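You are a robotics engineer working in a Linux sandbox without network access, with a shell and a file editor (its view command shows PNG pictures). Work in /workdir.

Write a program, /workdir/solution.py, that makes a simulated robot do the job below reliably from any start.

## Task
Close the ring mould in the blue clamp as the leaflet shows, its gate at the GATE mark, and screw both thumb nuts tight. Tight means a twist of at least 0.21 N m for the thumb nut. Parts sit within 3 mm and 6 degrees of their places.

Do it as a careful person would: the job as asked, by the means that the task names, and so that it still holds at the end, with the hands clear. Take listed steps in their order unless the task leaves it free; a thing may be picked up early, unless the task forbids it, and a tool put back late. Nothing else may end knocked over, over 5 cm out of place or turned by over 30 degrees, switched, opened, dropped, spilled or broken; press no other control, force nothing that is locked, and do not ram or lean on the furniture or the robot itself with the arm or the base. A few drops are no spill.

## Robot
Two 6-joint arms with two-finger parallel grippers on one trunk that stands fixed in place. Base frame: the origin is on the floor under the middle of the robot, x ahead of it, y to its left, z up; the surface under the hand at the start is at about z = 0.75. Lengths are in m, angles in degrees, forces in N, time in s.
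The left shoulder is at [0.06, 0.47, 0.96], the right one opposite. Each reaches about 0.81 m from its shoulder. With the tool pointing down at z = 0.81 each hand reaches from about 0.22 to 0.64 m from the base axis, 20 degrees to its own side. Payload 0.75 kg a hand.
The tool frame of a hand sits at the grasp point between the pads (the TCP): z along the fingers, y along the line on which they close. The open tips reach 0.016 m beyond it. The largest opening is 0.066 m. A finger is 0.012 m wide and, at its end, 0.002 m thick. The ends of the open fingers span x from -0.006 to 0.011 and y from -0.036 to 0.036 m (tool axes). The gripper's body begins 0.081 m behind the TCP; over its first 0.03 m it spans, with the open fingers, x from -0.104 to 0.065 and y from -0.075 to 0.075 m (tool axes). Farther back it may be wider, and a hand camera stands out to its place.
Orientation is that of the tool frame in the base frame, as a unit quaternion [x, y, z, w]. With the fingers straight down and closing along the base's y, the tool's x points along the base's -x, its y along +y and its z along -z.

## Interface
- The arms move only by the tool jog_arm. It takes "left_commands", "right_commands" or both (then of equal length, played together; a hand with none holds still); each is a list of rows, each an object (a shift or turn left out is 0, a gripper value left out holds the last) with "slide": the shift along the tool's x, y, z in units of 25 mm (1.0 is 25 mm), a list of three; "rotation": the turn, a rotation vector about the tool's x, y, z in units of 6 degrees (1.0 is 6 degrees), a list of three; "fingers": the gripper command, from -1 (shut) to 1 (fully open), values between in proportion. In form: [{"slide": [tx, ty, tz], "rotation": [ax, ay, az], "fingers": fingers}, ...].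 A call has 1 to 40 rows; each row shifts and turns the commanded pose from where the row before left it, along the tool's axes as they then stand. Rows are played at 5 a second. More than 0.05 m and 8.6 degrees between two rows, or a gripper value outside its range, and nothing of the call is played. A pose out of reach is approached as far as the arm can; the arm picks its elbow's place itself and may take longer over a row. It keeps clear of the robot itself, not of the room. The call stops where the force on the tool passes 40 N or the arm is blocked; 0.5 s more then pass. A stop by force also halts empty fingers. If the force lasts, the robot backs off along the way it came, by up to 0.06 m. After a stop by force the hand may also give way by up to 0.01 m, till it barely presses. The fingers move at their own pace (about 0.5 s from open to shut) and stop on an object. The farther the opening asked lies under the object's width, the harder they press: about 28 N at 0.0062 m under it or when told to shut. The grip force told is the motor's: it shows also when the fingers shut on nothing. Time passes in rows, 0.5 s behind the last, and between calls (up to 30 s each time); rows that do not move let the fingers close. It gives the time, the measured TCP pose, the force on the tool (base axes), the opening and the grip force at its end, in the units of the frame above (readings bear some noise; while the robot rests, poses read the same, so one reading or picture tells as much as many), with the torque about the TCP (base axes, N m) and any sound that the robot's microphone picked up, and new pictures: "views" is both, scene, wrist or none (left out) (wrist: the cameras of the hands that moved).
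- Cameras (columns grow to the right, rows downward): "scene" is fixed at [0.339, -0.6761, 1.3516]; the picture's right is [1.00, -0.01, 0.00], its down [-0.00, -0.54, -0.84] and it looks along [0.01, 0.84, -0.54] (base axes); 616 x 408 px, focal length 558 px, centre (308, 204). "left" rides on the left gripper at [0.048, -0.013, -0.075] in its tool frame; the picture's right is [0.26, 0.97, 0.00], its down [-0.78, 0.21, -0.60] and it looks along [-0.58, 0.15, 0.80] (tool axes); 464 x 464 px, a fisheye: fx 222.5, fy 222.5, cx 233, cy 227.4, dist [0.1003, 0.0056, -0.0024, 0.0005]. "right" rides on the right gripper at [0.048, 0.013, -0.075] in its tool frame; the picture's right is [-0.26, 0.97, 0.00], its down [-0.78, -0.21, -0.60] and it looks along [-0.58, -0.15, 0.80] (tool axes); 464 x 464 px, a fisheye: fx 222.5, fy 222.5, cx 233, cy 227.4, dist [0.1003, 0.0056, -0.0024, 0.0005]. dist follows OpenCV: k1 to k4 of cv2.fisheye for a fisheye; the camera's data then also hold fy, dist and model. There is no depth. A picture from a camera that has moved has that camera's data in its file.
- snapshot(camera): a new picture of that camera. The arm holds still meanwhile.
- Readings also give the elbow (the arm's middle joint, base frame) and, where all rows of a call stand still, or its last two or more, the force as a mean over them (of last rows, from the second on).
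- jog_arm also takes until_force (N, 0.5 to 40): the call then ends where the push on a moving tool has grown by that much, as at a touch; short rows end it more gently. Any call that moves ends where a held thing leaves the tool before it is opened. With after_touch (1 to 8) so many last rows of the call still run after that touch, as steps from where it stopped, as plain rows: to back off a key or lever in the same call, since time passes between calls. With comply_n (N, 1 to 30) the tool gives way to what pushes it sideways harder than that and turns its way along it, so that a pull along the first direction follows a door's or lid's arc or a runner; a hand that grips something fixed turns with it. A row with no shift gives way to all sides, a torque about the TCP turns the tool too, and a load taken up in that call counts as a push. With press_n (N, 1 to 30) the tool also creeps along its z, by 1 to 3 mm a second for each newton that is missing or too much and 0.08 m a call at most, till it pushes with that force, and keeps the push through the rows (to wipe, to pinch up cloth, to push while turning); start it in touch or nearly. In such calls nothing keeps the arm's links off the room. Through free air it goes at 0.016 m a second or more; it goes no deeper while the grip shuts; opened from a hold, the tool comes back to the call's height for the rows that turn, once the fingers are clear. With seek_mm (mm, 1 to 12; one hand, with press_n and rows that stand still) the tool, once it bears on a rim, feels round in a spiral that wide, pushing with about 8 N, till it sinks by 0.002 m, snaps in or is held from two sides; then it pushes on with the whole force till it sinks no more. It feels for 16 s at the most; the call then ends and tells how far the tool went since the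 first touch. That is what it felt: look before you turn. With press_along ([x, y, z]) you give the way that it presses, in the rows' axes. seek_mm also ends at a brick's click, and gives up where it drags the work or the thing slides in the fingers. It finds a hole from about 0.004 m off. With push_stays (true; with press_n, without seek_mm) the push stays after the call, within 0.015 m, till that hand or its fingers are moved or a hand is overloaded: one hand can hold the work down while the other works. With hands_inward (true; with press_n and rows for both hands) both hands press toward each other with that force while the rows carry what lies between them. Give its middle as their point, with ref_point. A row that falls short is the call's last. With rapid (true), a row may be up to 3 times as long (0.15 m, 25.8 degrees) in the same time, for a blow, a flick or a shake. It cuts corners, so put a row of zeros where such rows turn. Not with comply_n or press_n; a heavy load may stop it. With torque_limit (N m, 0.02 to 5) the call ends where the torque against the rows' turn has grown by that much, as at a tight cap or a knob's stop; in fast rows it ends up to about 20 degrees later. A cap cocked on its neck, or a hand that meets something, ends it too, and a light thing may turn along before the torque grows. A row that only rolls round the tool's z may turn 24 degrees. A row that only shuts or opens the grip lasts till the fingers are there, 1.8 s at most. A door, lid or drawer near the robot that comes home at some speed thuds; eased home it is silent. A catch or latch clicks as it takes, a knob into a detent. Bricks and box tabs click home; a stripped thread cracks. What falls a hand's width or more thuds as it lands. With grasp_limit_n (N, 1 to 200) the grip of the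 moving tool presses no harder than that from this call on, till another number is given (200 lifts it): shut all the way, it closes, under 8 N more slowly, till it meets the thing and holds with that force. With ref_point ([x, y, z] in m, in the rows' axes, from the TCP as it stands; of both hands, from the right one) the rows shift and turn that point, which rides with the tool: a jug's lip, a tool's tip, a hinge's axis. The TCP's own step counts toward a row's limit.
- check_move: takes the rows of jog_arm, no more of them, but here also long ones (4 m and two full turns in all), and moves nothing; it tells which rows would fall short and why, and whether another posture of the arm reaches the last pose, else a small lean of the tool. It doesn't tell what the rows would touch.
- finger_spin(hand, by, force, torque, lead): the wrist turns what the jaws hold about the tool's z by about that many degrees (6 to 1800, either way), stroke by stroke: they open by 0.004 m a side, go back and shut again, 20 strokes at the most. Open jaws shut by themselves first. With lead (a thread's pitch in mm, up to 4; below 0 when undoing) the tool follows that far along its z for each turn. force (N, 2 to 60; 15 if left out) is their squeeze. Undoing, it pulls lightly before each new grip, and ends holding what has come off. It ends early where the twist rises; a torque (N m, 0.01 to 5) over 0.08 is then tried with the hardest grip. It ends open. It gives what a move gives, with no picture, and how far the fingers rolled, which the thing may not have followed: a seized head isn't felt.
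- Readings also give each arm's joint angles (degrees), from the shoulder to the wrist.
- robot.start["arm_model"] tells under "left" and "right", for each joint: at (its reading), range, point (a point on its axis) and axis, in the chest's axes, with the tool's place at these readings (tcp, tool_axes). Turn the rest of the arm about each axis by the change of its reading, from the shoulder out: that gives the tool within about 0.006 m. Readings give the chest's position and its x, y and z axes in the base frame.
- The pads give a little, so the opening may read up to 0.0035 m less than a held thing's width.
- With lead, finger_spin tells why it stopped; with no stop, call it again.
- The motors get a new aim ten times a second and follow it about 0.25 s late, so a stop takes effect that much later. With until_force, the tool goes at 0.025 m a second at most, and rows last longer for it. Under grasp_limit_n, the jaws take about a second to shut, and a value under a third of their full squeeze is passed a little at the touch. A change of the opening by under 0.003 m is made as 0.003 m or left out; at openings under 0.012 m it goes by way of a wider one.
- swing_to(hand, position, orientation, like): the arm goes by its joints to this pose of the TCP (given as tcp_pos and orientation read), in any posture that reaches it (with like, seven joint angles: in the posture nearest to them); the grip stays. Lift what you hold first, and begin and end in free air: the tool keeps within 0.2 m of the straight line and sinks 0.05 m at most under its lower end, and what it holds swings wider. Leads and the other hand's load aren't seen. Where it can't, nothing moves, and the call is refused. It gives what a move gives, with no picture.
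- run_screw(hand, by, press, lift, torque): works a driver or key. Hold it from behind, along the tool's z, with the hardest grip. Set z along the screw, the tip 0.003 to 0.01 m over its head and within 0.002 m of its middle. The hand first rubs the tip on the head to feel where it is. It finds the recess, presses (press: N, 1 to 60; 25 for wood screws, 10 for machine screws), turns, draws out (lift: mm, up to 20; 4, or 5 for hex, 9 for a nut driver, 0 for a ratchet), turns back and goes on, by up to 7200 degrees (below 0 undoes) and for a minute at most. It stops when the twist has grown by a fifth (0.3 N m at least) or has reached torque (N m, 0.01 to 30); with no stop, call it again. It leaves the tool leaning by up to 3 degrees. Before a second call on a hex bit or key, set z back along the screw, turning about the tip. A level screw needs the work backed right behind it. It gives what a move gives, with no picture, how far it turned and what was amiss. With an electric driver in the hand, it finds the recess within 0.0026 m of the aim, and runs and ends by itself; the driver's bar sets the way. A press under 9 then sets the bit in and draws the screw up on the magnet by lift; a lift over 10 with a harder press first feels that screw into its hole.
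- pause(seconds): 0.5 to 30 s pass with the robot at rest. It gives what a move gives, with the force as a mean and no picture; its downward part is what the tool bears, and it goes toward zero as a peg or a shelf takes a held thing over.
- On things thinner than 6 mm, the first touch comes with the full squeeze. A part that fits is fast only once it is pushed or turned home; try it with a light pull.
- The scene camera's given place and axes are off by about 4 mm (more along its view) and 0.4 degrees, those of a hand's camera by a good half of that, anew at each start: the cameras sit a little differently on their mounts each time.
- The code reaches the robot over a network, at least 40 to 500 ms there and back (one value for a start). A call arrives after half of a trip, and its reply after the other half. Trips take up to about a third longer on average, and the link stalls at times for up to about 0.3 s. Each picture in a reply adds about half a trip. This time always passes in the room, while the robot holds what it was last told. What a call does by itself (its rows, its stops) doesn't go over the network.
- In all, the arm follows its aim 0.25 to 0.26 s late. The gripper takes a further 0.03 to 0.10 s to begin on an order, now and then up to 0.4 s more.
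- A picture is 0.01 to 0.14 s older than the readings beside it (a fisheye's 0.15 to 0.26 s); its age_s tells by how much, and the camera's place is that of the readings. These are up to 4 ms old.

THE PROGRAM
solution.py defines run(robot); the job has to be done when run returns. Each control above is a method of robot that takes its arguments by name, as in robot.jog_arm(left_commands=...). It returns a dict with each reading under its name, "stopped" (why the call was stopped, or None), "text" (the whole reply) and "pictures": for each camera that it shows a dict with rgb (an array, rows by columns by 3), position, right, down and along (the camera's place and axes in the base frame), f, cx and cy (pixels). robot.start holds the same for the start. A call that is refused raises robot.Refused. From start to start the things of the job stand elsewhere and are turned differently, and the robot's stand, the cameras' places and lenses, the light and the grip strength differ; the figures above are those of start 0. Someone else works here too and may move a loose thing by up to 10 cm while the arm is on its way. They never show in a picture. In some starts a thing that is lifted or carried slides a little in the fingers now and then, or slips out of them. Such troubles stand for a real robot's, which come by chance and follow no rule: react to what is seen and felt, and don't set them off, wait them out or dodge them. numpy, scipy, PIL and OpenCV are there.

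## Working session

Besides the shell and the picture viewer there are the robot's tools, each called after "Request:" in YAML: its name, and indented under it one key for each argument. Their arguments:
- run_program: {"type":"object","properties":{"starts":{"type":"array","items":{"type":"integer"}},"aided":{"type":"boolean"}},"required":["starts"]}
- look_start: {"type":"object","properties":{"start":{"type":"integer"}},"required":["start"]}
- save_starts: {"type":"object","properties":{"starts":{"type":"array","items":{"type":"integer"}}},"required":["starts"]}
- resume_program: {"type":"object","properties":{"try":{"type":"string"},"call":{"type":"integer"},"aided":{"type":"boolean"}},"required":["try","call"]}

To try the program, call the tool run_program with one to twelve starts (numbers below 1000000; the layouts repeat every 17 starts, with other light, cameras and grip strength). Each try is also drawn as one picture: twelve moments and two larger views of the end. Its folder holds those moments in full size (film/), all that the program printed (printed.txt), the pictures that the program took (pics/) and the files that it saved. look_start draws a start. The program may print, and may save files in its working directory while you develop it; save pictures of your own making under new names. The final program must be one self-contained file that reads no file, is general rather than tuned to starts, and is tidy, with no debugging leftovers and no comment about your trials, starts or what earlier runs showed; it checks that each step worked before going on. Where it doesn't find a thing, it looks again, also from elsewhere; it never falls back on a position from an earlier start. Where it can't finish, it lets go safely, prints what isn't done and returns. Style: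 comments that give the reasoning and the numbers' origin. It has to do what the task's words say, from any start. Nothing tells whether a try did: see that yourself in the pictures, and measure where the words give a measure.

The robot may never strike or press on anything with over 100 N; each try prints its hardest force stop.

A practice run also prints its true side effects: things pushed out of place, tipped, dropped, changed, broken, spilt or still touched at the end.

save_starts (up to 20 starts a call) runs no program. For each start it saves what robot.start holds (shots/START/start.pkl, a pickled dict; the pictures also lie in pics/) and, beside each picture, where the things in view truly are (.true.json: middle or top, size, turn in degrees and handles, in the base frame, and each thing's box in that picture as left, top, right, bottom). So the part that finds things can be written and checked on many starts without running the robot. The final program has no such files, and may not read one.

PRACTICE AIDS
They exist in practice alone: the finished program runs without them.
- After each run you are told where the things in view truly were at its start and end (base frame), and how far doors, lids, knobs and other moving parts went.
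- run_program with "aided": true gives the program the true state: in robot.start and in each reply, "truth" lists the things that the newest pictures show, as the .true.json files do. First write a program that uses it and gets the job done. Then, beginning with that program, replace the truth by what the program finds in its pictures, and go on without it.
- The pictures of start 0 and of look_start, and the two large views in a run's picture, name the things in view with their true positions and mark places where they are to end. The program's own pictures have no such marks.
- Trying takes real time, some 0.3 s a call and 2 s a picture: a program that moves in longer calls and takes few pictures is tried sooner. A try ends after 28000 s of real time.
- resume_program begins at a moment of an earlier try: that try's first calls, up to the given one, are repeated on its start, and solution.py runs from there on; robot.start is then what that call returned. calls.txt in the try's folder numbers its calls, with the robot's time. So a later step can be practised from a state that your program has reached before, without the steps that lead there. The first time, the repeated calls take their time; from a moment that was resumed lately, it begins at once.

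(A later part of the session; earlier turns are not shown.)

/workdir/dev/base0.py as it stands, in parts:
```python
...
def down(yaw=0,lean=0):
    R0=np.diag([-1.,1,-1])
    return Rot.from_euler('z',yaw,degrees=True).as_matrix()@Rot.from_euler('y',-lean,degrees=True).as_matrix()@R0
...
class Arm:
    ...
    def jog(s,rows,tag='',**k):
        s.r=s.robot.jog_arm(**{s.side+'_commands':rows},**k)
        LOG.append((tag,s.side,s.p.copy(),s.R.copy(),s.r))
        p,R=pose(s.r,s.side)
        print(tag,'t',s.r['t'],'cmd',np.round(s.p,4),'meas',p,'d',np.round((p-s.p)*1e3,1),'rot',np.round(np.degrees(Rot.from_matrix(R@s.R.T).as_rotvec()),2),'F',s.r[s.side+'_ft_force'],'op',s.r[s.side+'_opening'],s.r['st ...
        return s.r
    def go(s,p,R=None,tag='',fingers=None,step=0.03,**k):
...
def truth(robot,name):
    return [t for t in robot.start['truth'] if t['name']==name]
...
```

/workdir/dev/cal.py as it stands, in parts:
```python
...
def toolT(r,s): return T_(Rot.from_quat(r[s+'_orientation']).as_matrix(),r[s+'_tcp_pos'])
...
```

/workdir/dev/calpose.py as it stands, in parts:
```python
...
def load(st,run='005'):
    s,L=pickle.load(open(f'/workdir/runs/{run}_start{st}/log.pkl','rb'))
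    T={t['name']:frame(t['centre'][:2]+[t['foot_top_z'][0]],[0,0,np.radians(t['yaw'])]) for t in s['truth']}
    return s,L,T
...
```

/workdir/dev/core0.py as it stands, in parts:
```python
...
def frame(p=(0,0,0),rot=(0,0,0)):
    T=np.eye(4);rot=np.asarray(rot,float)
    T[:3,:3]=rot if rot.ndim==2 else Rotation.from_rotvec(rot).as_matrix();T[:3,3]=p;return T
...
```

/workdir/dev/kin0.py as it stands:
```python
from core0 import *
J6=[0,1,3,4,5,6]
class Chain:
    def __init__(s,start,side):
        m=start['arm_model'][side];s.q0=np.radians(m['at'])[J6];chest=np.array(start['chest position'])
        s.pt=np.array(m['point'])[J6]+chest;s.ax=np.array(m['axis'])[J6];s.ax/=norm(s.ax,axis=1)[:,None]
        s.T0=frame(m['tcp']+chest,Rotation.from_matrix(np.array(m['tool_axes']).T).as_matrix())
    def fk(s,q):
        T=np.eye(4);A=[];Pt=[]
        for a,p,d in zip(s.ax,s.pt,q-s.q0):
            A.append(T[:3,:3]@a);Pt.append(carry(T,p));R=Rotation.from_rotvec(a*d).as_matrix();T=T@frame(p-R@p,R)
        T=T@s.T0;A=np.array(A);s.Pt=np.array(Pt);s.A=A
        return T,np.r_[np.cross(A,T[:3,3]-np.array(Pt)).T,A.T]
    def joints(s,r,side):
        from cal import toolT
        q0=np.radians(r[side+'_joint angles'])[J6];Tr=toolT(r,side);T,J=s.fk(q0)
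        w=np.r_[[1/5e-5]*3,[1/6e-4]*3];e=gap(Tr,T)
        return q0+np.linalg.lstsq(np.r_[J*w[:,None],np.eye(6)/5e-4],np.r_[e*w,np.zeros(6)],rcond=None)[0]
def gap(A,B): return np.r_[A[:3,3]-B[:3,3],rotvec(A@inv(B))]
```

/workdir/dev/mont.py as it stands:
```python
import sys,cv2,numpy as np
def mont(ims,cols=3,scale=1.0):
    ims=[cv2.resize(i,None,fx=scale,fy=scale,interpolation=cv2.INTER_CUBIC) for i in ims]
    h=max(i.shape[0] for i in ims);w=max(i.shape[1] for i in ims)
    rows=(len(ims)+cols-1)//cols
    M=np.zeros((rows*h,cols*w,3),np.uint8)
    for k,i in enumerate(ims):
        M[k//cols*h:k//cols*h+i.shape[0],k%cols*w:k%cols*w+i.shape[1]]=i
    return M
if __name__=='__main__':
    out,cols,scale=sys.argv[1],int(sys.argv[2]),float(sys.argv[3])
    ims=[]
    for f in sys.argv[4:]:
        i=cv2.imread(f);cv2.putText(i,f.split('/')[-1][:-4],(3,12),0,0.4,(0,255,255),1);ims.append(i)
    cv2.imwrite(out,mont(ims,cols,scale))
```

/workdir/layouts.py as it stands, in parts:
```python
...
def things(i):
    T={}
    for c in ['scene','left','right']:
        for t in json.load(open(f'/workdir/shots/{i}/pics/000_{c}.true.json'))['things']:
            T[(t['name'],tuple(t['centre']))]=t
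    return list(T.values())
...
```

View /workdir/pics/m.png

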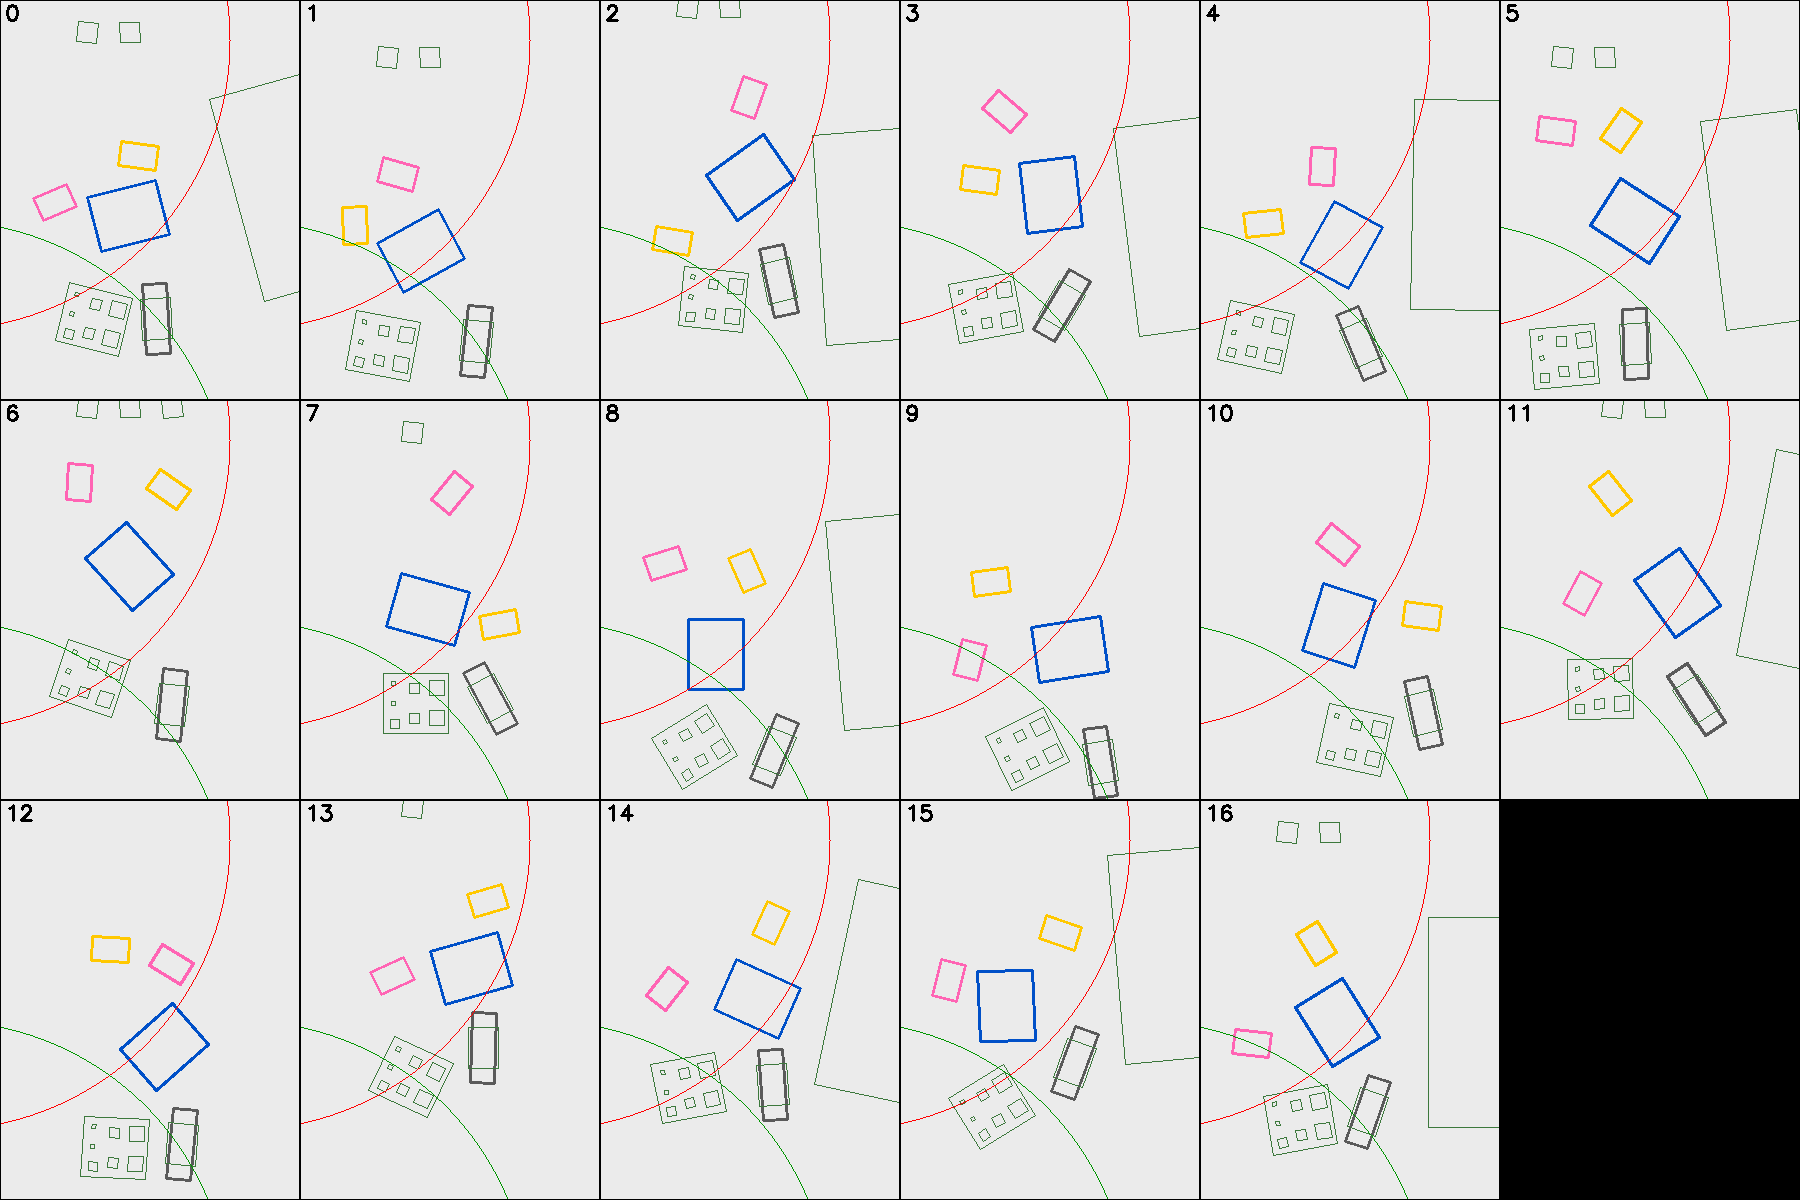

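```bash
cd /workdir; cat dev/base0.py > solution.py; cat >> solution.py <<'E'
def run(robot):
    L=Arm(robot,'left');Rr=Arm(robot,'right')
    Rr.go([0.3,-0.3,0.95],down(0),'away')
    t=truth(robot,'mould clamp')[0];c=np.array(t['centre'][:2]+[0]);a=np.radians(t['yaw']);u=np.array([np.cos(a),np.sin(a),0])
    sh=np.array([.06,.47,0]);s=max([c+.055*u,c-.055*u],key=lambda s:np.linalg.norm(s-sh))
    d=s-sh;az=np.degrees(np.arctan2(d[1],d[0]));d/=np.linalg.norm(d)
    L.go(s+[0,0,0.88],down(az,30),'high')
    L.go(s+[0,0,0.81],down(az,30),'stud',step=0.01)
    L.jog([{'fingers':-1}]*2,'shut',views='both')
    L.go(L.p-0.11*d,tag='drag',step=0.005,views='both')
    L.go(L.p+0.012*d,tag='relax',step=0.01)
    L.jog([{'fingers':1}]*2,'open')
    L.go(L.p+[0,0,0.1],tag='up')
E
```

```text
(no output)
```

Request:
run_program:
  starts: [9]
  aided: true

```text
start 9: the program ran to its end; ended at 19 s after 8 calls; force stops 0; side effects: none; picture: runs/007_start9/film.png
truly, at the start (base frame, m): mould clamp middle [0.52, 0.051, 0.788], turned -171.0 degrees; pink mould half middle [0.32, 0.03, 0.758], turned 166.0 degrees; brass core middle [0.415, -0.202, 0.772], turned -64.0 degrees; yellow mould half middle [0.362, 0.186, 0.758], turned -82.0 degrees; pressure plate middle [0.581, -0.175, 0.766], turned -81.0 degrees; locating pin middle [0.378, -0.131, 0.766], turned -64.0 degrees; spacer middle [0.42, -0.122, 0.767], turned -64.0 degrees; locating pin middle [0.395, -0.167, 0.766], turned -64.0 degrees; spacer middle [0.446, -0.176, 0.767], turned -64.0 degrees; thumb nut middle [0.46, -0.103, 0.77], turned -64.0 degrees; thumb nut middle [0.486, -0.157, 0.77], turned -64.0 degrees; fittings board middle [0.435, -0.148, 0.756], turned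 -64.0 degrees; plate rest middle [0.581, -0.175, 0.756], turned -81.0 degrees
truly, at the end (base frame, m): mould clamp middle [0.494, 0.075, 0.788], turned -153.0 degrees; pink mould half middle [0.32, 0.03, 0.758], turned 166.0 degrees; brass core middle [0.415, -0.202, 0.772], turned -64.0 degrees; yellow mould half middle [0.362, 0.186, 0.758], turned -82.0 degrees; pressure plate middle [0.581, -0.175, 0.766], turned -81.0 degrees; locating pin middle [0.378, -0.131, 0.766], turned -64.0 degrees; spacer middle [0.42, -0.122, 0.767], turned -64.0 degrees; locating pin middle [0.395, -0.167, 0.766], turned -64.0 degrees; spacer middle [0.446, -0.176, 0.767], turned -64.0 degrees; thumb nut middle [0.46, -0.103, 0.77], turned -64.0 degrees; thumb nut middle [0.486, -0.157, 0.77], turned -64.0 degrees; mould leaflet middle [0.788, 0.058, 0.883], turned -80.0 degrees; fittings board middle [0.435, -0.148, 0.756], turned -64.0 degrees; plate rest middle [0.581, -0.175, 0.756], turned -81.0 degrees; ring case middle [0.49, 0.435, 0.769], turned -89.0 degrees; ring case middle [0.575, 0.435, 0.769], turned -86.0 degrees
away t 1.9 cmd [ 0.3  -0.3   0.95] meas [ 0.3023 -0.299   0.9508] d [2.3 1.  0.8] rot [-0.23  0.11 -0.11] F [3.2, 1.9, 0.4] op 0.066 None
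high t 5.1 cmd [0.5743 0.0596 0.88  ] meas [0.5696 0.0606 0.8796] d [-4.7  1.  -0.4] rot [0.16 0.9  0.37] F [-5.2, 4.8, 0.9] op 0.066 None
stud t 7.3 cmd [0.5743 0.0596 0.81  ] meas [0.5734 0.0576 0.8145] d [-0.9 -2.   4.5] rot [-0.43  0.22  0.28] F [-0.7, 0.3, 1.5] op 0.066 None
shut t 9.4 cmd [0.5743 0.0596 0.81  ] meas [0.5716 0.0553 0.8138] d [-2.7 -4.3  3.8] rot [-0.39  0.12 -0.49] F [-4.4, 2.2, 2.3] op 0.008 None
drag t 14.2 cmd [0.4883 0.1282 0.81  ] meas [0.5136 0.1104 0.7998] d [ 25.3 -17.8 -10.2] rot [0.45 1.3  0.29] F [1.9, 0.1, 0.0] op 0.0 stopped in row 17 (left hand): the held thing left the tool; the commanded pose is now the measured one
relax t 15.7 cmd [0.4977 0.1207 0.81  ] meas [0.5221 0.1035 0.8025] d [ 24.4 -17.2  -7.5] rot [0.29 1.36 0.47] F [-4.6, 3.2, 1.6] op 0.0 None
open t 17.3 cmd [0.4977 0.1207 0.81  ] meas [0.5224 0.1029 0.8025] d [ 24.7 -17.8  -7.5] rot [0.13 1.68 0.53] F [-3.6, 2.8, 2.4] op 0.066 None
up t 19.0 cmd [0.4977 0.1207 0.91  ] meas [0.5208 0.1025 0.8849] d [ 23.1 -18.2 -25.1] rot [1.12 2.8  0.18] F [1.1, 0.3, -2.9] op 0.066 None
```

View /workdir/runs/007_start9/film.png

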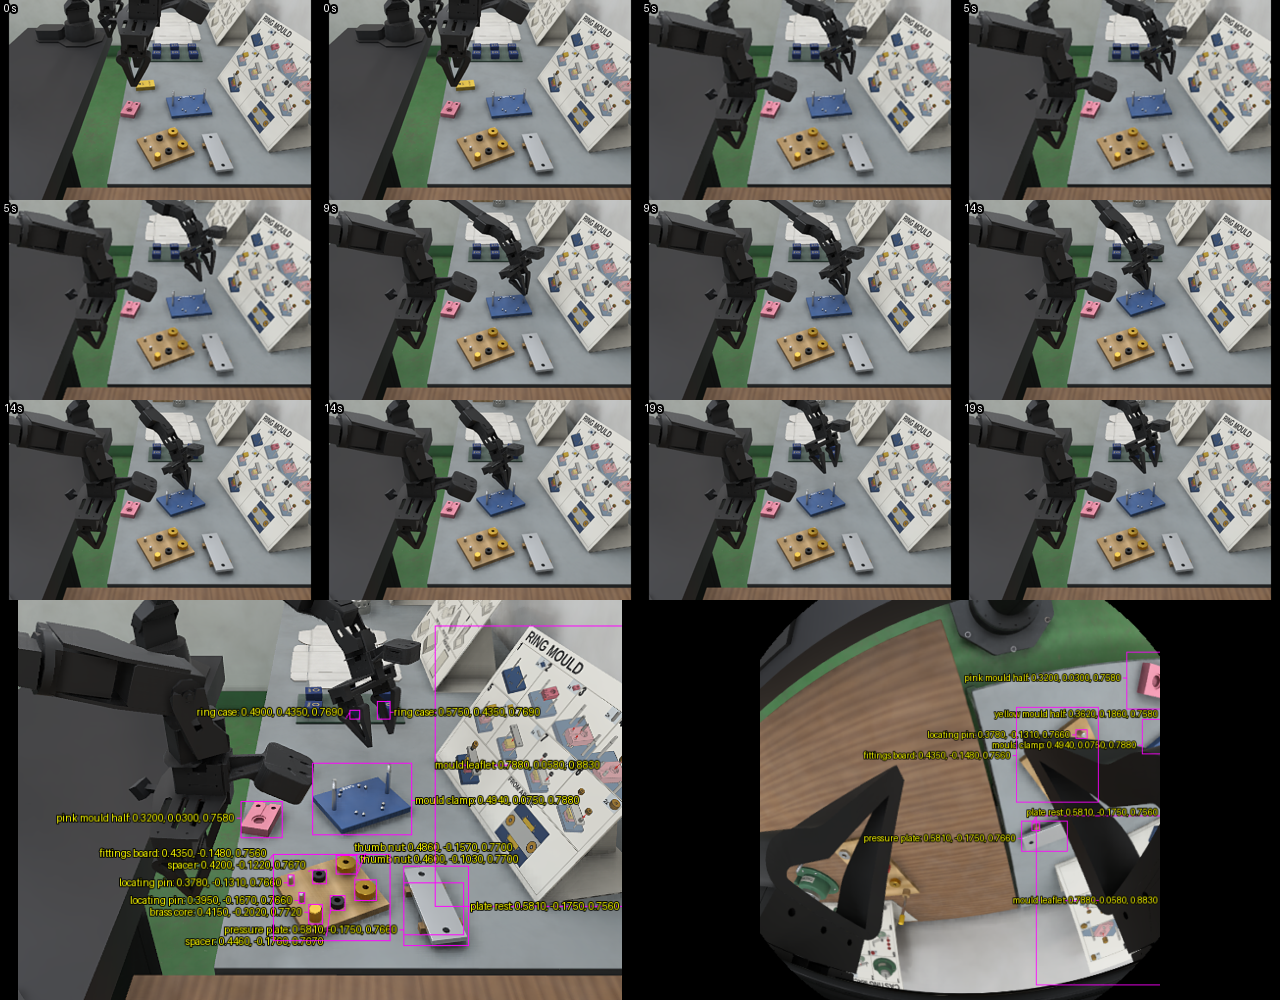

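```bash
cd /workdir; ls runs/007_start9/pics; python3 - <<'E'
import cv2,glob,sys
sys.path.insert(0,'dev');from mont import mont
f=sorted(glob.glob('runs/007_start9/pics/*left.png'))[-2:]
cv2.imwrite('pics/m.png',mont([cv2.imread(x)[100:330,110:360] for x in f],2,2.5))
E
```

```text
000_left.json
000_left.png
000_right.json
000_right.png
000_scene.json
000_scene.png
005_left.json
005_left.png
005_scene.json
005_scene.png
006_left.json
006_left.png
006_scene.json
006_scene.png
```

View /workdir/pics/m.png

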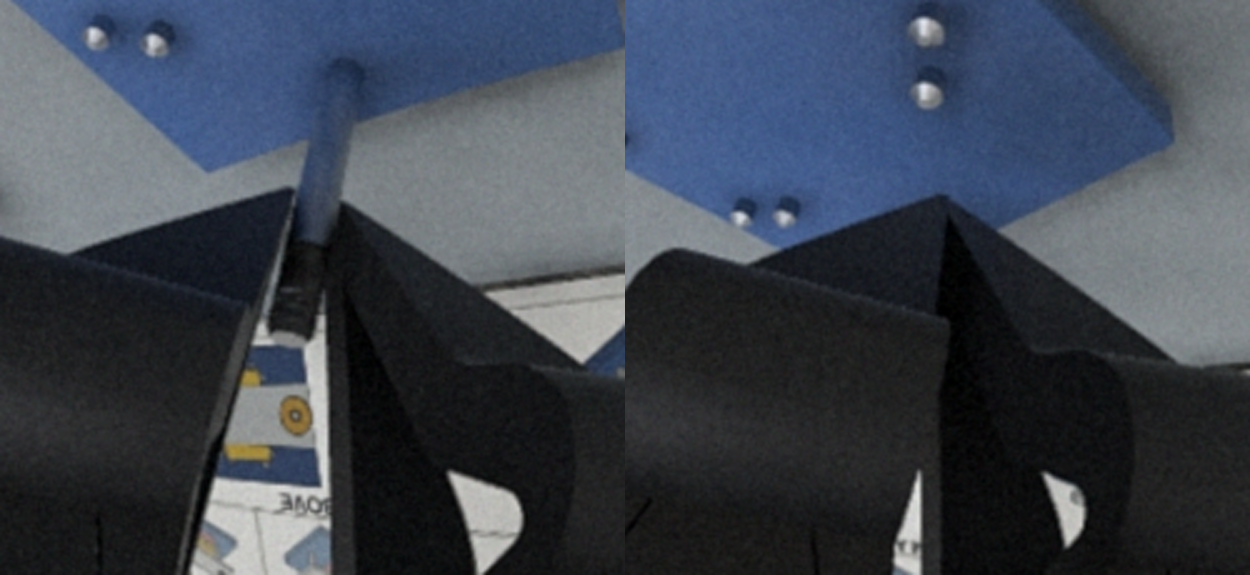

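```bash
cd /workdir; cat dev/base0.py > solution.py; cat >> solution.py <<'E'
def run(robot):
    L=Arm(robot,'left');Rr=Arm(robot,'right')
    Rr.go([0.3,-0.3,0.95],down(0),'away')
    t=truth(robot,'mould clamp')[0];c=np.array(t['centre'][:2]+[0]);a=np.radians(t['yaw']);u=np.array([np.cos(a),np.sin(a),0])
    sh=np.array([.06,.47,0]);s=max([c+.055*u,c-.055*u],key=lambda s:np.linalg.norm(s-sh))
    d=s-sh;az=np.degrees(np.arctan2(d[1],d[0]));d/=np.linalg.norm(d)
    L.go(s+[0,0,0.88],down(az+90),'high')
    L.go(s+[0,0,0.80],down(az+90),'stud',step=0.01)
    L.jog([{'fingers':-1}]*2,'shut',views='both')
    L.go(L.p-0.10*d,tag='drag',step=0.005,views='both')
    L.go(L.p+0.008*d,tag='relax',step=0.01)
    L.jog([{'fingers':1}]*2,'open')
    L.go(L.p+[0,0,0.1],tag='up')
E
```

```text
(no output)
```

Request:
run_program:
  starts: [7]
  aided: true

```text
start 7: the program ran to its end; ended at 16 s after 8 calls; force stops 0; side effects: none; picture: runs/008_start7/film.png
truly, at the start (base frame, m): mould clamp middle [0.436, 0.131, 0.788], turned -16.0 degrees; pink mould half middle [0.484, 0.364, 0.758], turned -40.0 degrees; brass core middle [0.37, -0.097, 0.772], turned -90.0 degrees; yellow mould half middle [0.579, 0.101, 0.758], turned 101.0 degrees; pressure plate middle [0.561, -0.047, 0.766], turned -61.0 degrees; locating pin middle [0.367, -0.017, 0.766], turned -90.0 degrees; spacer middle [0.409, -0.027, 0.767], turned -90.0 degrees; locating pin middle [0.367, -0.057, 0.766], turned -90.0 degrees; spacer middle [0.409, -0.087, 0.767], turned -90.0 degrees; thumb nut middle [0.454, -0.026, 0.77], turned -90.0 degrees; thumb nut middle [0.454, -0.086, 0.77], turned -90.0 degrees; fittings board middle [0.412, -0.057, 0.756], turned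 -90.0 degrees; plate rest middle [0.561, -0.047, 0.756], turned -61.0 degrees; ring case middle [0.405, 0.485, 0.769], turned -94.0 degrees; counterweight middle [0.575, -0.531, 0.767], turned -90.0 degrees
truly, at the end (base frame, m): mould clamp middle [0.375, 0.174, 0.788], turned 10.0 degrees; pink mould half middle [0.484, 0.364, 0.758], turned -40.0 degrees; brass core middle [0.37, -0.097, 0.772], turned -90.0 degrees; yellow mould half middle [0.579, 0.101, 0.758], turned 101.0 degrees; pressure plate middle [0.561, -0.047, 0.766], turned -61.0 degrees; locating pin middle [0.367, -0.017, 0.766], turned -90.0 degrees; spacer middle [0.409, -0.027, 0.767], turned -90.0 degrees; locating pin middle [0.367, -0.057, 0.766], turned -90.0 degrees; spacer middle [0.409, -0.087, 0.767], turned -90.0 degrees; thumb nut middle [0.454, -0.026, 0.77], turned -90.0 degrees; thumb nut middle [0.454, -0.086, 0.77], turned -90.0 degrees; fittings board middle [0.412, -0.057, 0.756], turned -90.0 degrees; ring case middle [0.405, 0.485, 0.769], turned -94.0 degrees; ring case middle [0.49, 0.485, 0.769], turned -89.0 degrees; ring case middle [0.575, 0.485, 0.769], turned -86.0 degrees; pad middle [0.49, 0.525, 0.753], turned -90.0 degrees
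away t 1.6 cmd [ 0.3  -0.3   0.95] meas [ 0.3022 -0.3001  0.9493] d [ 2.2 -0.1 -0.7] rot [ 0.    0.34 -0.23] F [3.0, 1.9, 0.1] op 0.066 None
high t 3.9 cmd [0.4889 0.1158 0.88  ] meas [0.4844 0.1138 0.8815] d [-4.5 -2.   1.5] rot [ 0.12  0.56 -0.65] F [-5.9, 4.6, -0.8] op 0.066 None
stud t 6.1 cmd [0.4889 0.1158 0.8   ] meas [0.4893 0.1102 0.8058] d [ 0.4 -5.6  5.8] rot [-0.46 -0.09 -0.4 ] F [1.0, -1.0, 1.5] op 0.066 None
shut t 7.4 cmd [0.4889 0.1158 0.8   ] meas [0.4866 0.1118 0.8033] d [-2.3 -4.   3.3] rot [-0.09  0.46 -0.29] F [-2.4, 1.3, 5.2] op 0.006 None
drag t 12.0 cmd [0.4118 0.1795 0.8   ] meas [0.4258 0.1792 0.8028] d [14.  -0.3  2.8] rot [-1.21 -1.46  0.89] F [15.1, -5.1, 0.7] op 0.0057 None
relax t 12.8 cmd [0.4179 0.1744 0.8   ] meas [0.4254 0.1796 0.8029] d [7.5 5.2 2.9] rot [-0.63 -0.81  0.89] F [1.6, 4.3, 1.3] op 0.0057 None
open t 15.0 cmd [0.4179 0.1744 0.8   ] meas [0.4252 0.1801 0.8029] d [7.3 5.7 2.9] rot [-0.43 -0.71  0.89] F [-1.6, 0.2, -0.8] op 0.0657 None
up t 16.4 cmd [0.4179 0.1744 0.9   ] meas [0.4149 0.177  0.8884] d [ -3.    2.6 -11.6] rot [ 0.64  1.06 -0.29] F [-0.6, 0.7, -1.4] op 0.0657 None
```

```bash
cd /workdir
python3 - <<'E'
import pickle,numpy as np,sys
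np.set_printoptions(precision=4,suppress=True,linewidth=200)
sys.path.insert(0,'dev')
from kin0 import *
s=pickle.load(open('shots/0/start.pkl','rb'))
print(s.keys())
for side in ['left','right']:
    m=s['arm_model'][side]
    for k,v in m.items(): print(side,k,v)
    C=Chain(s,side);T,J=C.fk(np.zeros(6));print(T);print(C.Pt);print(C.A)
from layouts import things
print(set(t['foot_top_z'][0] for i in range(17) for t in things(i) if t['name']=='mould clamp'))
print([pickle.load(open(f'shots/{i}/start.pkl','rb'))['chest position'] for i in range(6)])
E
```

```text
dict_keys(['stopped', 'text', 't', 'left_tcp_pos', 'left_orientation', 'left_ft_force', 'left_torque', 'left_opening', 'left_finger_force', 'left_joint angles', 'left_elbow', 'right_tcp_pos', 'right_orientation', 'right_ft_force', 'right_torque', 'right_opening', 'right_finger_force', 'right_joint angles', 'right_elbow', 'chest position', 'chest axes', 'pictures', 'arm_model'])
left at [46.39, 29.75, 0.0, 65.22, -0.03, 86.37, 46.12]
left range [[-175.0, 175.0], [-104.0, 70.0], [0.0, 0.0], [2.0, 178.0], [-175.0, 175.0], [-105.0, 126.0], [-175.0, 175.0]]
left point [[0.06, 0.47, -0.0481], [0.06, 0.47, 0.0], [0.06, 0.47, 0.0], [0.1983, 0.3248, 0.2309], [0.3358, 0.1805, 0.2136], [0.4045, 0.1084, 0.2049], [0.4028, 0.1102, 0.1002]]
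left axis [[0.0, 0.0, -1.0], [0.7241, 0.6897, 0.0], [0.0, 0.0, 0.0], [0.7241, 0.6897, 0.0], [-0.6871, 0.7213, 0.0867], [0.7241, 0.6897, 0.0005], [0.0158, -0.0173, 0.9997]]
left slides [False, False, False, False, False, False, False]
left tcp [0.4014, 0.1118, 0.0052]
left tool_axes [[-0.9999, 0.0038, 0.0151], [0.0041, 0.9998, 0.0172], [-0.015, 0.0173, -0.9997]]
[[ 1.      0.0009 -0.0007  0.1196]
 [-0.0009  1.      0.      0.4701]
 [ 0.0007 -0.      1.      1.7598]
 [ 0.      0.      0.      1.    ]]
[[0.0601 0.4701 0.9119]
 [0.0601 0.4701 0.96  ]
 [0.1196 0.4701 1.26  ]
 [0.1196 0.4701 1.46  ]
 [0.1196 0.4702 1.56  ]
 [0.1197 0.4701 1.6647]]
[[ 0.      0.     -1.    ]
 [ 0.0001  1.      0.    ]
 [ 0.0001  1.     -0.    ]
 [-0.0001 -0.     -1.    ]
 [ 0.0001  1.     -0.    ]
 [-0.     -0.     -1.    ]]
right at [50.76, 9.99, 0.0, 83.96, -0.03, 87.29, 50.49]
right range [[-175.0, 175.0], [-104.0, 70.0], [0.0, 0.0], [2.0, 178.0], [-175.0, 175.0], [-105.0, 126.0], [-175.0, 175.0]]
right point [[0.06, -0.47, -0.048], [0.06, -0.47, 0.0], [0.06, -0.47, 0.0], [0.13, -0.3843, 0.2851], [0.2562, -0.2297, 0.2714], [0.3193, -0.1525, 0.2645], [0.3179, -0.1543, 0.1598]]
right axis [[0.0, 0.0, 1.0], [-0.7746, 0.6325, 0.0], [0.0, 0.0, 0.0], [-0.7746, 0.6325, 0.0], [0.631, 0.7727, -0.0688], [-0.7746, 0.6325, -0.0005], [-0.0133, -0.0171, -0.9998]]
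right slides [False, False, False, False, False, False, False]
right tcp [0.3167, -0.1559, 0.0648]
right tool_axes [[-0.9999, -0.0039, 0.0125], [-0.0041, 0.9998, -0.017], [-0.0125, -0.0171, -0.9998]]
[[ 1.     -0.001  -0.0008  0.1195]
 [ 0.001   1.     -0.     -0.4699]
 [ 0.0008  0.      1.      1.7597]
 [ 0.      0.      0.      1.    ]]
[[ 0.0601 -0.4699  0.912 ]
 [ 0.0601 -0.4699  0.96  ]
 [ 0.1196 -0.4699  1.26  ]
 [ 0.1195 -0.4699  1.46  ]
 [ 0.1196 -0.4699  1.56  ]
 [ 0.1196 -0.4699  1.6647]]
[[ 0.      0.      1.    ]
 [-0.0001  1.      0.    ]
 [-0.0001  1.     -0.    ]
 [-0.0001 -0.      1.    ]
 [-0.0001  1.      0.    ]
 [ 0.     -0.      1.    ]]
{0.75}
[[0.0001, 0.0001, 0.96], [0.0001, 0.0, 0.9598], [0.0001, 0.0002, 0.9601], [0.0001, -0.0002, 0.9599], [0.0001, -0.0001, 0.9601], [-0.0001, -0.0001, 0.9601]]
```

```bash
cd /workdir; cat > dev/an5.py <<'E'
import pickle,numpy as np,sys
np.set_printoptions(precision=3,suppress=True,linewidth=200)
sys.path.insert(0,'/workdir/dev')
from core0 import *
from cal import toolT
L1,L2,L3=np.hypot(.0595,.3),.3,.1998
def Rz(a): return Rotation.from_euler('z',a).as_matrix()
def Ry(a): return Rotation.from_euler('y',a).as_matrix()
def ik(T,S):
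    w=T[:3,3]-L3*T[:3,2]-S;d=norm(w);q0=np.arctan2(w[1],w[0])
    q2=np.arccos((d*d-L1*L1-L2*L2)/(2*L1*L2));q1=np.arccos(w[2]/d)-np.arctan2(L2*np.sin(q2),L1+L2*np.cos(q2))
    return np.r_[q0,q1,q2,Rotation.from_matrix((Rz(q0)@Ry(q1+q2)).T@T[:3,:3]).as_euler('ZYZ')]
def fk(q,S):
    T=frame(S);A=[];P=[]
    for a,ax,l in zip(q,(2,1,1,2,1,2),(0,L1,L2,0,L3,0)):
        A.append(T[:3,ax]);P.append(T[:3,3]);T=T@frame(rot=np.eye(3)[ax]*a)@frame([0,0,l])
    return T,np.r_[np.cross(A,T[:3,3]-np.array(P)).T,np.array(A).T]
if __name__=='__main__':
  for st in (0,16,3):
    s,L=pickle.load(open(f'/workdir/runs/005_start{st}/log.pkl','rb'))
    for side,S in (('left',np.array([.06,.47,.96])),('right',np.array([.06,-.47,.96]))):
        D=[];Tq=[];E=[]
        for tag,sd,p,R,r in L:
            if sd!=side or 'reach' in r['text']: continue
            q=ik(toolT(r,side),S);qc=ik(frame(p,R),S);J=fk(q,S)[1]
            E.append(np.degrees(q)-np.array(r[side+'_joint angles'])[[0,1,3,4,5,6]]*([-1,1,1,-1,1,-1] if side=='left' else 1))
            D.append(qc-q);Tq.append(-J.T@np.r_[r[side+'_ft_force'],r[side+'_torque']])
        D,Tq=np.array(D),np.array(Tq);ok=abs(D).max(1)<.04;D,Tq=D[ok],Tq[ok]
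        f=np.array([np.polyfit(D[:,j],Tq[:,j],1) for j in range(6)])
        print(st,side,len(D),'K',f[:,0],'t0',f[:,1],'res',np.std(Tq-D*f[:,0]-f[:,1],0))
        print('   lag pct5',np.degrees(np.percentile(D,5,0)),'pct95',np.degrees(np.percentile(D,95,0)),'q-reading',np.median(E,0))
E
python3 dev/an5.py
```

```text
0 left 124 K [ 16.391   9.915  89.376  -0.872 -14.95    4.731] t0 [ 0.011 -0.068 -0.144 -0.003  0.056 -0.006] res [0.238 0.579 0.922 0.097 0.852 0.031]
   lag pct5 [-0.308 -1.248 -0.662 -0.178 -0.46  -0.348] pct95 [0.254 0.658 0.935 0.302 0.371 0.569] q-reading [  0.     11.211 -11.211   0.013  -0.041  -0.074]
0 right 45 K [ 43.358 -24.61   93.719  10.801  38.057   5.252] t0 [ 0.021 -0.121 -0.873  0.018 -0.098  0.004] res [0.272 0.521 0.94  0.114 0.786 0.021]
   lag pct5 [-0.308 -1.166 -0.357 -0.266 -0.706 -0.67 ] pct95 [0.21  0.388 1.251 0.091 0.181 0.754] q-reading [  0.02   11.209 -11.198  -0.034  -0.053   0.079]/workdir/dev/an5.py:11: RuntimeWarning: invalid value encountered in arccos
  q2=np.arccos((d*d-L1*L1-L2*L2)/(2*L1*L2));q1=np.arccos(w[2]/d)-np.arctan2(L2*np.sin(q2),L1+L2*np.cos(q2))
numpy/linalg/_linalg.py:2431: RuntimeWarning: invalid value encountered in det
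  r = _umath_linalg.det(a, signature=signature)
Traceback (most recent call last):
  File "/workdir/dev/an5.py", line 25, in <module>
    q=ik(toolT(r,side),S);qc=ik(frame(p,R),S);J=fk(q,S)[1]
                             ~~^^^^^^^^^^^^^^
  File "/workdir/dev/an5.py", line 12, in ik
    return np.r_[q0,q1,q2,Rotation.from_matrix((Rz(q0)@Ry(q1+q2)).T@T[:3,:3]).as_euler('ZYZ')]
                          ~~~~~~~~~~~~~~~~~~~~^^^^^^^^^^^^^^^^^^^^^^^^^^^^^^^
  File "scipy/spatial/transform/_rotation.pyx", line 1159, in scipy.spatial.transform._rotation.Rotation.from_matrix
numpy.linalg.LinAlgError: SVD did not converge
```

```bash
cd /workdir; python3 - <<'E'
import sys;sys.path.insert(0,'dev')
from calpose import *
ims=[]
for st in (0,16,3):
    s,L,T=load(st)
    print([(i,l[0],l[1][0]) for i,l in enumerate(L) if l[4].get('pictures')][::3]) if st==0 else None
    for tag,side,k in (('shift','right',0),('plate','right',0),('yellow mould half','left',0)):
        l=[l for l in L if l[0]==tag and l[1]==side and side in l[4].get('pictures',{})][k]
        ims.append(l[4]['pictures'][side]['rgb'][:340,:,::-1].copy())
cv2.imwrite('pics/m.png',mont(ims,3,1.2))
E
```

```text
[(2, 'fingers', 'l'), (5, 'fingers', 'l'), (10, 'roll', 'l'), (16, 'roll', 'l'), (22, 'roll', 'l'), (28, 'roll', 'l'), (34, 'shift', 'l'), (40, 'shift', 'l'), (46, 'lean', 'l'), (52, 'lean', 'l'), (58, 'step', 'l'), (64, 'step', 'l'), (70, 'step', 'l'), (76, 'step', 'l'), (82, 'step', 'l'), (88, 'step', 'l'), (94, 'step', 'l'), (100, 'step', 'l'), (108, 'pink mould half', 'l'), (116, 'yellow mould half', 'l'), (122, 'yellow mould half', 'l'), (128, 'fingers', 'r'), (131, 'fingers', 'r'), (138, 'roll', 'r'), (144, 'roll', 'r'), (150, 'roll', 'r'), (156, 'shift', 'r'), (162, 'plate', 'r'), (168, 'scene', 'r')]
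```

View /workdir/pics/m.png

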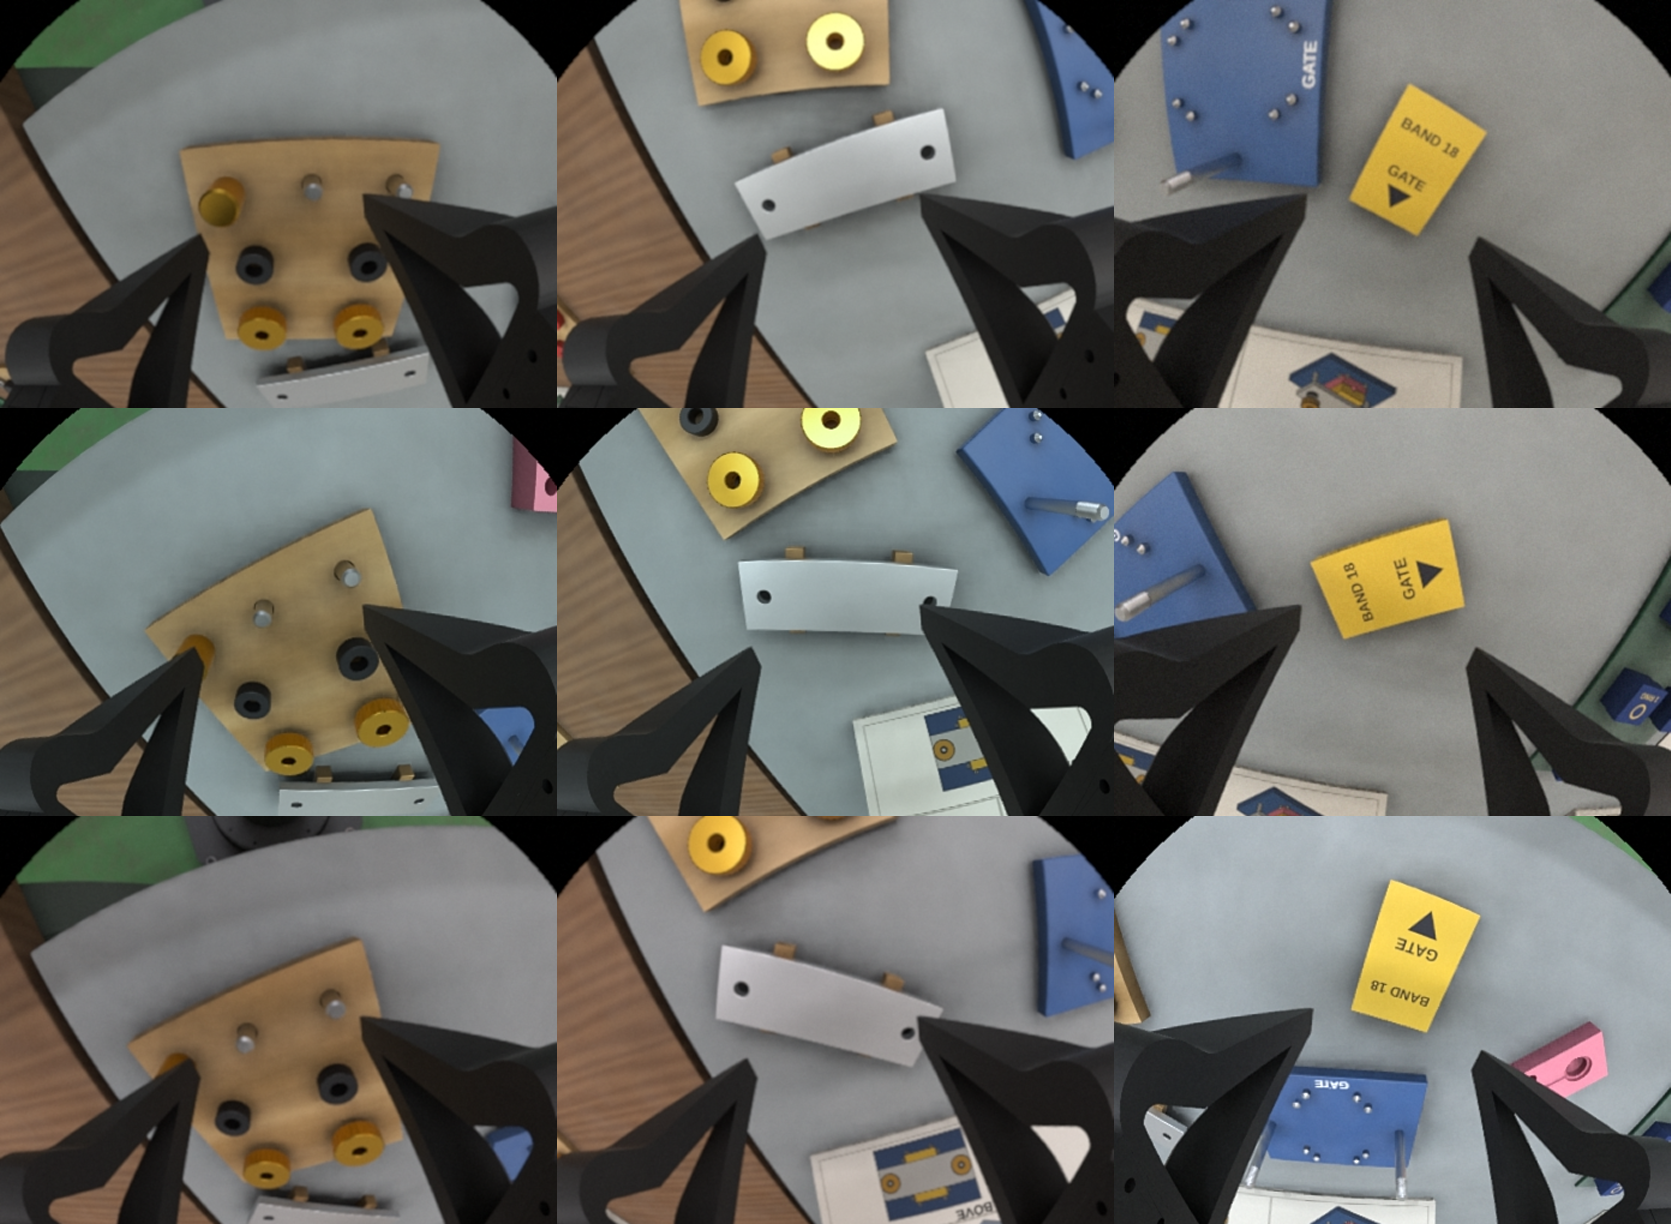

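```bash
cd /workdir; cat > dev/an6.py <<'E'
import sys;sys.path.insert(0,'/workdir/dev')
from an5 import *
from scipy.optimize import least_squares
import warnings;warnings.simplefilter('ignore')
for st in (0,3):
    s,L=pickle.load(open(f'/workdir/runs/005_start{st}/log.pkl','rb'))
    side,S='left',np.array([.06,.47,.96]);D=[]
    for tag,sd,p,R,r in L:
        if sd!=side: continue
        if 'reach' in r['text']: break
        q=ik(toolT(r,side),S);qc=ik(frame(p,R),S);J=fk(q,S)[1]
        if abs(qc-q).max()<.04: D.append((qc-q,J,np.r_[r.get(side+'_mean force',r[side+'_ft_force']),r[side+'_torque']],tag))
    for name,f in (('pinv3',lambda J,t,l:np.linalg.lstsq(J[:3].T,t,rcond=None)[0]),('first3',lambda J,t,l:np.linalg.solve(J[:3,:3].T,t[:3])),('damped',lambda J,t,l:np.linalg.solve(J@J.T+np.diag([l[0]**2]*3+[l[1]**2]*3),J@t)[:3])):
        res=lambda x:np.concatenate([f(J,-x[:6]*d+x[6:12],x[12:])-W[:3] for d,J,W,_ in D]+[x[6:12]*.3])
        o=least_squares(res,np.r_[[80]*3,[20]*3,[0]*6,.01,.1],loss='soft_l1');print(st,len(D),name,o.x,np.std(o.fun))
    for d,J,W,tag in D[60:72]: print(tag,np.degrees(d),-J.T@W,W)
E
python3 dev/an6.py
```

```text
0 124 pinv3 [  20.782   63.359  194.67    17.371  215.315 2002.345    0.389    0.904   -1.677   -1.112    2.15     0.       0.01     0.1  ] 1.6262718689137203
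0 124 first3 [  10.723   55.515   51.486 -941.391   83.967   48.336   -0.022   -0.099    0.054    0.       0.       0.       0.01     0.1  ] 1.9521299457096715
0 124 damped [77.035 74.351 63.597 20.082 19.462 16.331  2.058  4.159  3.049  0.818  4.837 -2.751  0.     0.422] 1.5425762331616206
 [ 0.227 -0.64   0.032  0.046 -0.124  0.328] [-0.    -0.591 -0.169  0.024  0.187  0.05 ] [ 0.3  -0.4  -1.4  -0.05 -0.07  0.05]
step [ 0.22  -0.643  0.077  0.045 -0.166  0.321] [ 0.109 -0.603 -0.141  0.056  0.193  0.03 ] [ 0.34 -0.67 -1.39 -0.03 -0.04  0.03]
 [-0.071 -0.614  0.066 -0.035 -0.099  0.053] [-0.139 -0.625  0.094 -0.106  0.355 -0.03 ] [ 1.6  -1.   -1.5   0.04 -0.01 -0.03]
step [-0.071 -0.608  0.074 -0.035 -0.113  0.053] [ 0.137 -0.318  0.305 -0.005  0.371 -0.03 ] [ 1.41 -1.55 -0.89  0.06  0.01 -0.03]
 [-0.307 -0.592  0.066  0.144  0.032 -0.236] [-0.336  0.124  1.47  -0.199  1.135 -0.06 ] [ 4.9  -3.4  -0.7   0.06  0.01 -0.06]
step [-0.284 -0.568  0.043  0.144  0.031 -0.213] [-0.117  0.266  1.324 -0.023  0.955  0.02 ] [ 3.8  -3.19 -0.28  0.02  0.03  0.02]
 [-0.316 -0.604  0.088  0.147  0.023 -0.245] [-0.094  0.354  0.986 -0.101  0.661 -0.05 ] [ 2.6  -2.    0.1   0.02 -0.03 -0.05]
step [-0.308 -0.582  0.068  0.147  0.021 -0.237] [-0.114 -0.078  0.745 -0.103  0.643 -0.08 ] [ 2.7  -1.96 -0.69  0.02  0.01 -0.08]
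 [-0.324 -0.626  0.188  0.15  -0.054 -0.253] [ 0.112  0.241  0.792  0.008  0.544 -0.02 ] [ 1.9  -2.    0.    0.02 -0.01 -0.02]
step [-0.315 -0.634  0.222  0.15  -0.08  -0.245] [-0.066 -0.476 -0.186 -0.063  0.097 -0.05 ] [ 0.32  0.01 -1.06 -0.03 -0.04 -0.05]
 [-0.292  0.017 -0.43   0.068  0.005 -0.197] [ 0.007 -0.578 -1.379 -0.078 -0.874 -0.06 ] [-3.2   3.1  -0.4   0.02 -0.04 -0.06]
step [-0.284 -0.015 -0.334  0.068 -0.06  -0.189] [ 0.046 -0.824 -1.438  0.011 -0.798 -0.02 ] [-3.1   2.8  -0.96 -0.03 -0.02 -0.02]
3 124 pinv3 [  25.697   56.665  257.628   17.92   194.325 -310.525    0.205    0.128    0.178   -0.447    0.195    0.       0.01     0.1  ] 1.381856328513104
3 124 first3 [  29.929   46.981   85.938  353.501  -63.937 -101.508   -0.046   -0.109    0.405    0.       0.       0.       0.01     0.1  ] 1.699918089687462
3 124 damped [76.381 72.353 78.3   20.231 18.318 17.386  1.181  2.11   1.957  0.057  2.693 -1.577  0.001  0.431] 1.3454412834358795
 [ 0.373 -0.827 -0.028  0.33  -0.185  0.284] [ 0.229 -1.044 -1.053  0.141 -0.38   0.069] [-2.1   0.8  -1.7  -0.04 -0.03  0.07]
step [ 0.36  -0.844  0.062  0.329 -0.258  0.272] [ 0.025 -0.831 -0.782  0.072 -0.253  0.069] [-1.32  0.72 -1.4  -0.04 -0.02  0.07]
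 [ 0.069 -0.9    0.206  0.261 -0.252 -0.002] [-0.016 -0.354  0.282  0.004  0.397  0.01 ] [ 1.7  -1.2  -1.    0.01  0.02  0.01]
step [ 0.034 -0.843  0.121  0.357 -0.158 -0.063] [-0.054 -0.213  0.336  0.016  0.371  0.04 ] [ 1.64 -1.14 -0.7   0.01  0.03  0.04]
 [-0.277 -0.957  0.348  0.357 -0.271 -0.374] [-0.328 -0.521  0.302 -0.101  0.492 -0.051] [ 2.5  -0.9  -1.4  -0.03  0.05 -0.05]
step [-0.269 -0.957  0.388  0.357 -0.311 -0.365] [ 0.004 -0.194  0.505  0.053  0.507 -0.011] [ 2.19 -1.55 -0.78 -0.03  0.06 -0.01]
 [-0.41  -0.962  0.416  0.388 -0.174 -0.401] [ 0.45   0.334  1.814  0.143  1.364 -0.03 ] [ 5.3  -4.8  -0.5   0.04  0.04 -0.03]
step [-0.394 -0.957  0.407  0.389 -0.169 -0.386] [-0.077  0.458  1.887 -0.032  1.362 -0.03 ] [ 5.92 -4.01 -0.25  0.03  0.06 -0.03]
 [-0.31  -1.063  0.561  0.324 -0.122 -0.284] [-0.364  0.502  1.839 -0.097  1.294 -0.05 ] [ 6.   -3.4  -0.1  -0.01  0.1  -0.05]
step [-0.298 -1.027  0.496  0.324 -0.092 -0.272] [-0.136  0.424  1.722 -0.023  1.256 -0.   ] [ 5.36 -3.59 -0.26  0.    0.04  0.  ]
 [-0.37  -0.413 -0.404  0.367 -0.06  -0.354] [-0.166 -1.088 -1.5   -0.082 -0.736 -0.051] [-3.    2.7  -1.5  -0.05 -0.04 -0.05]
step [-0.328 -0.39  -0.265  0.297 -0.128 -0.293] [-0.049 -0.89  -1.407 -0.058 -0.78  -0.06 ] [-3.1   2.52 -1.04 -0.01 -0.01 -0.06]
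```

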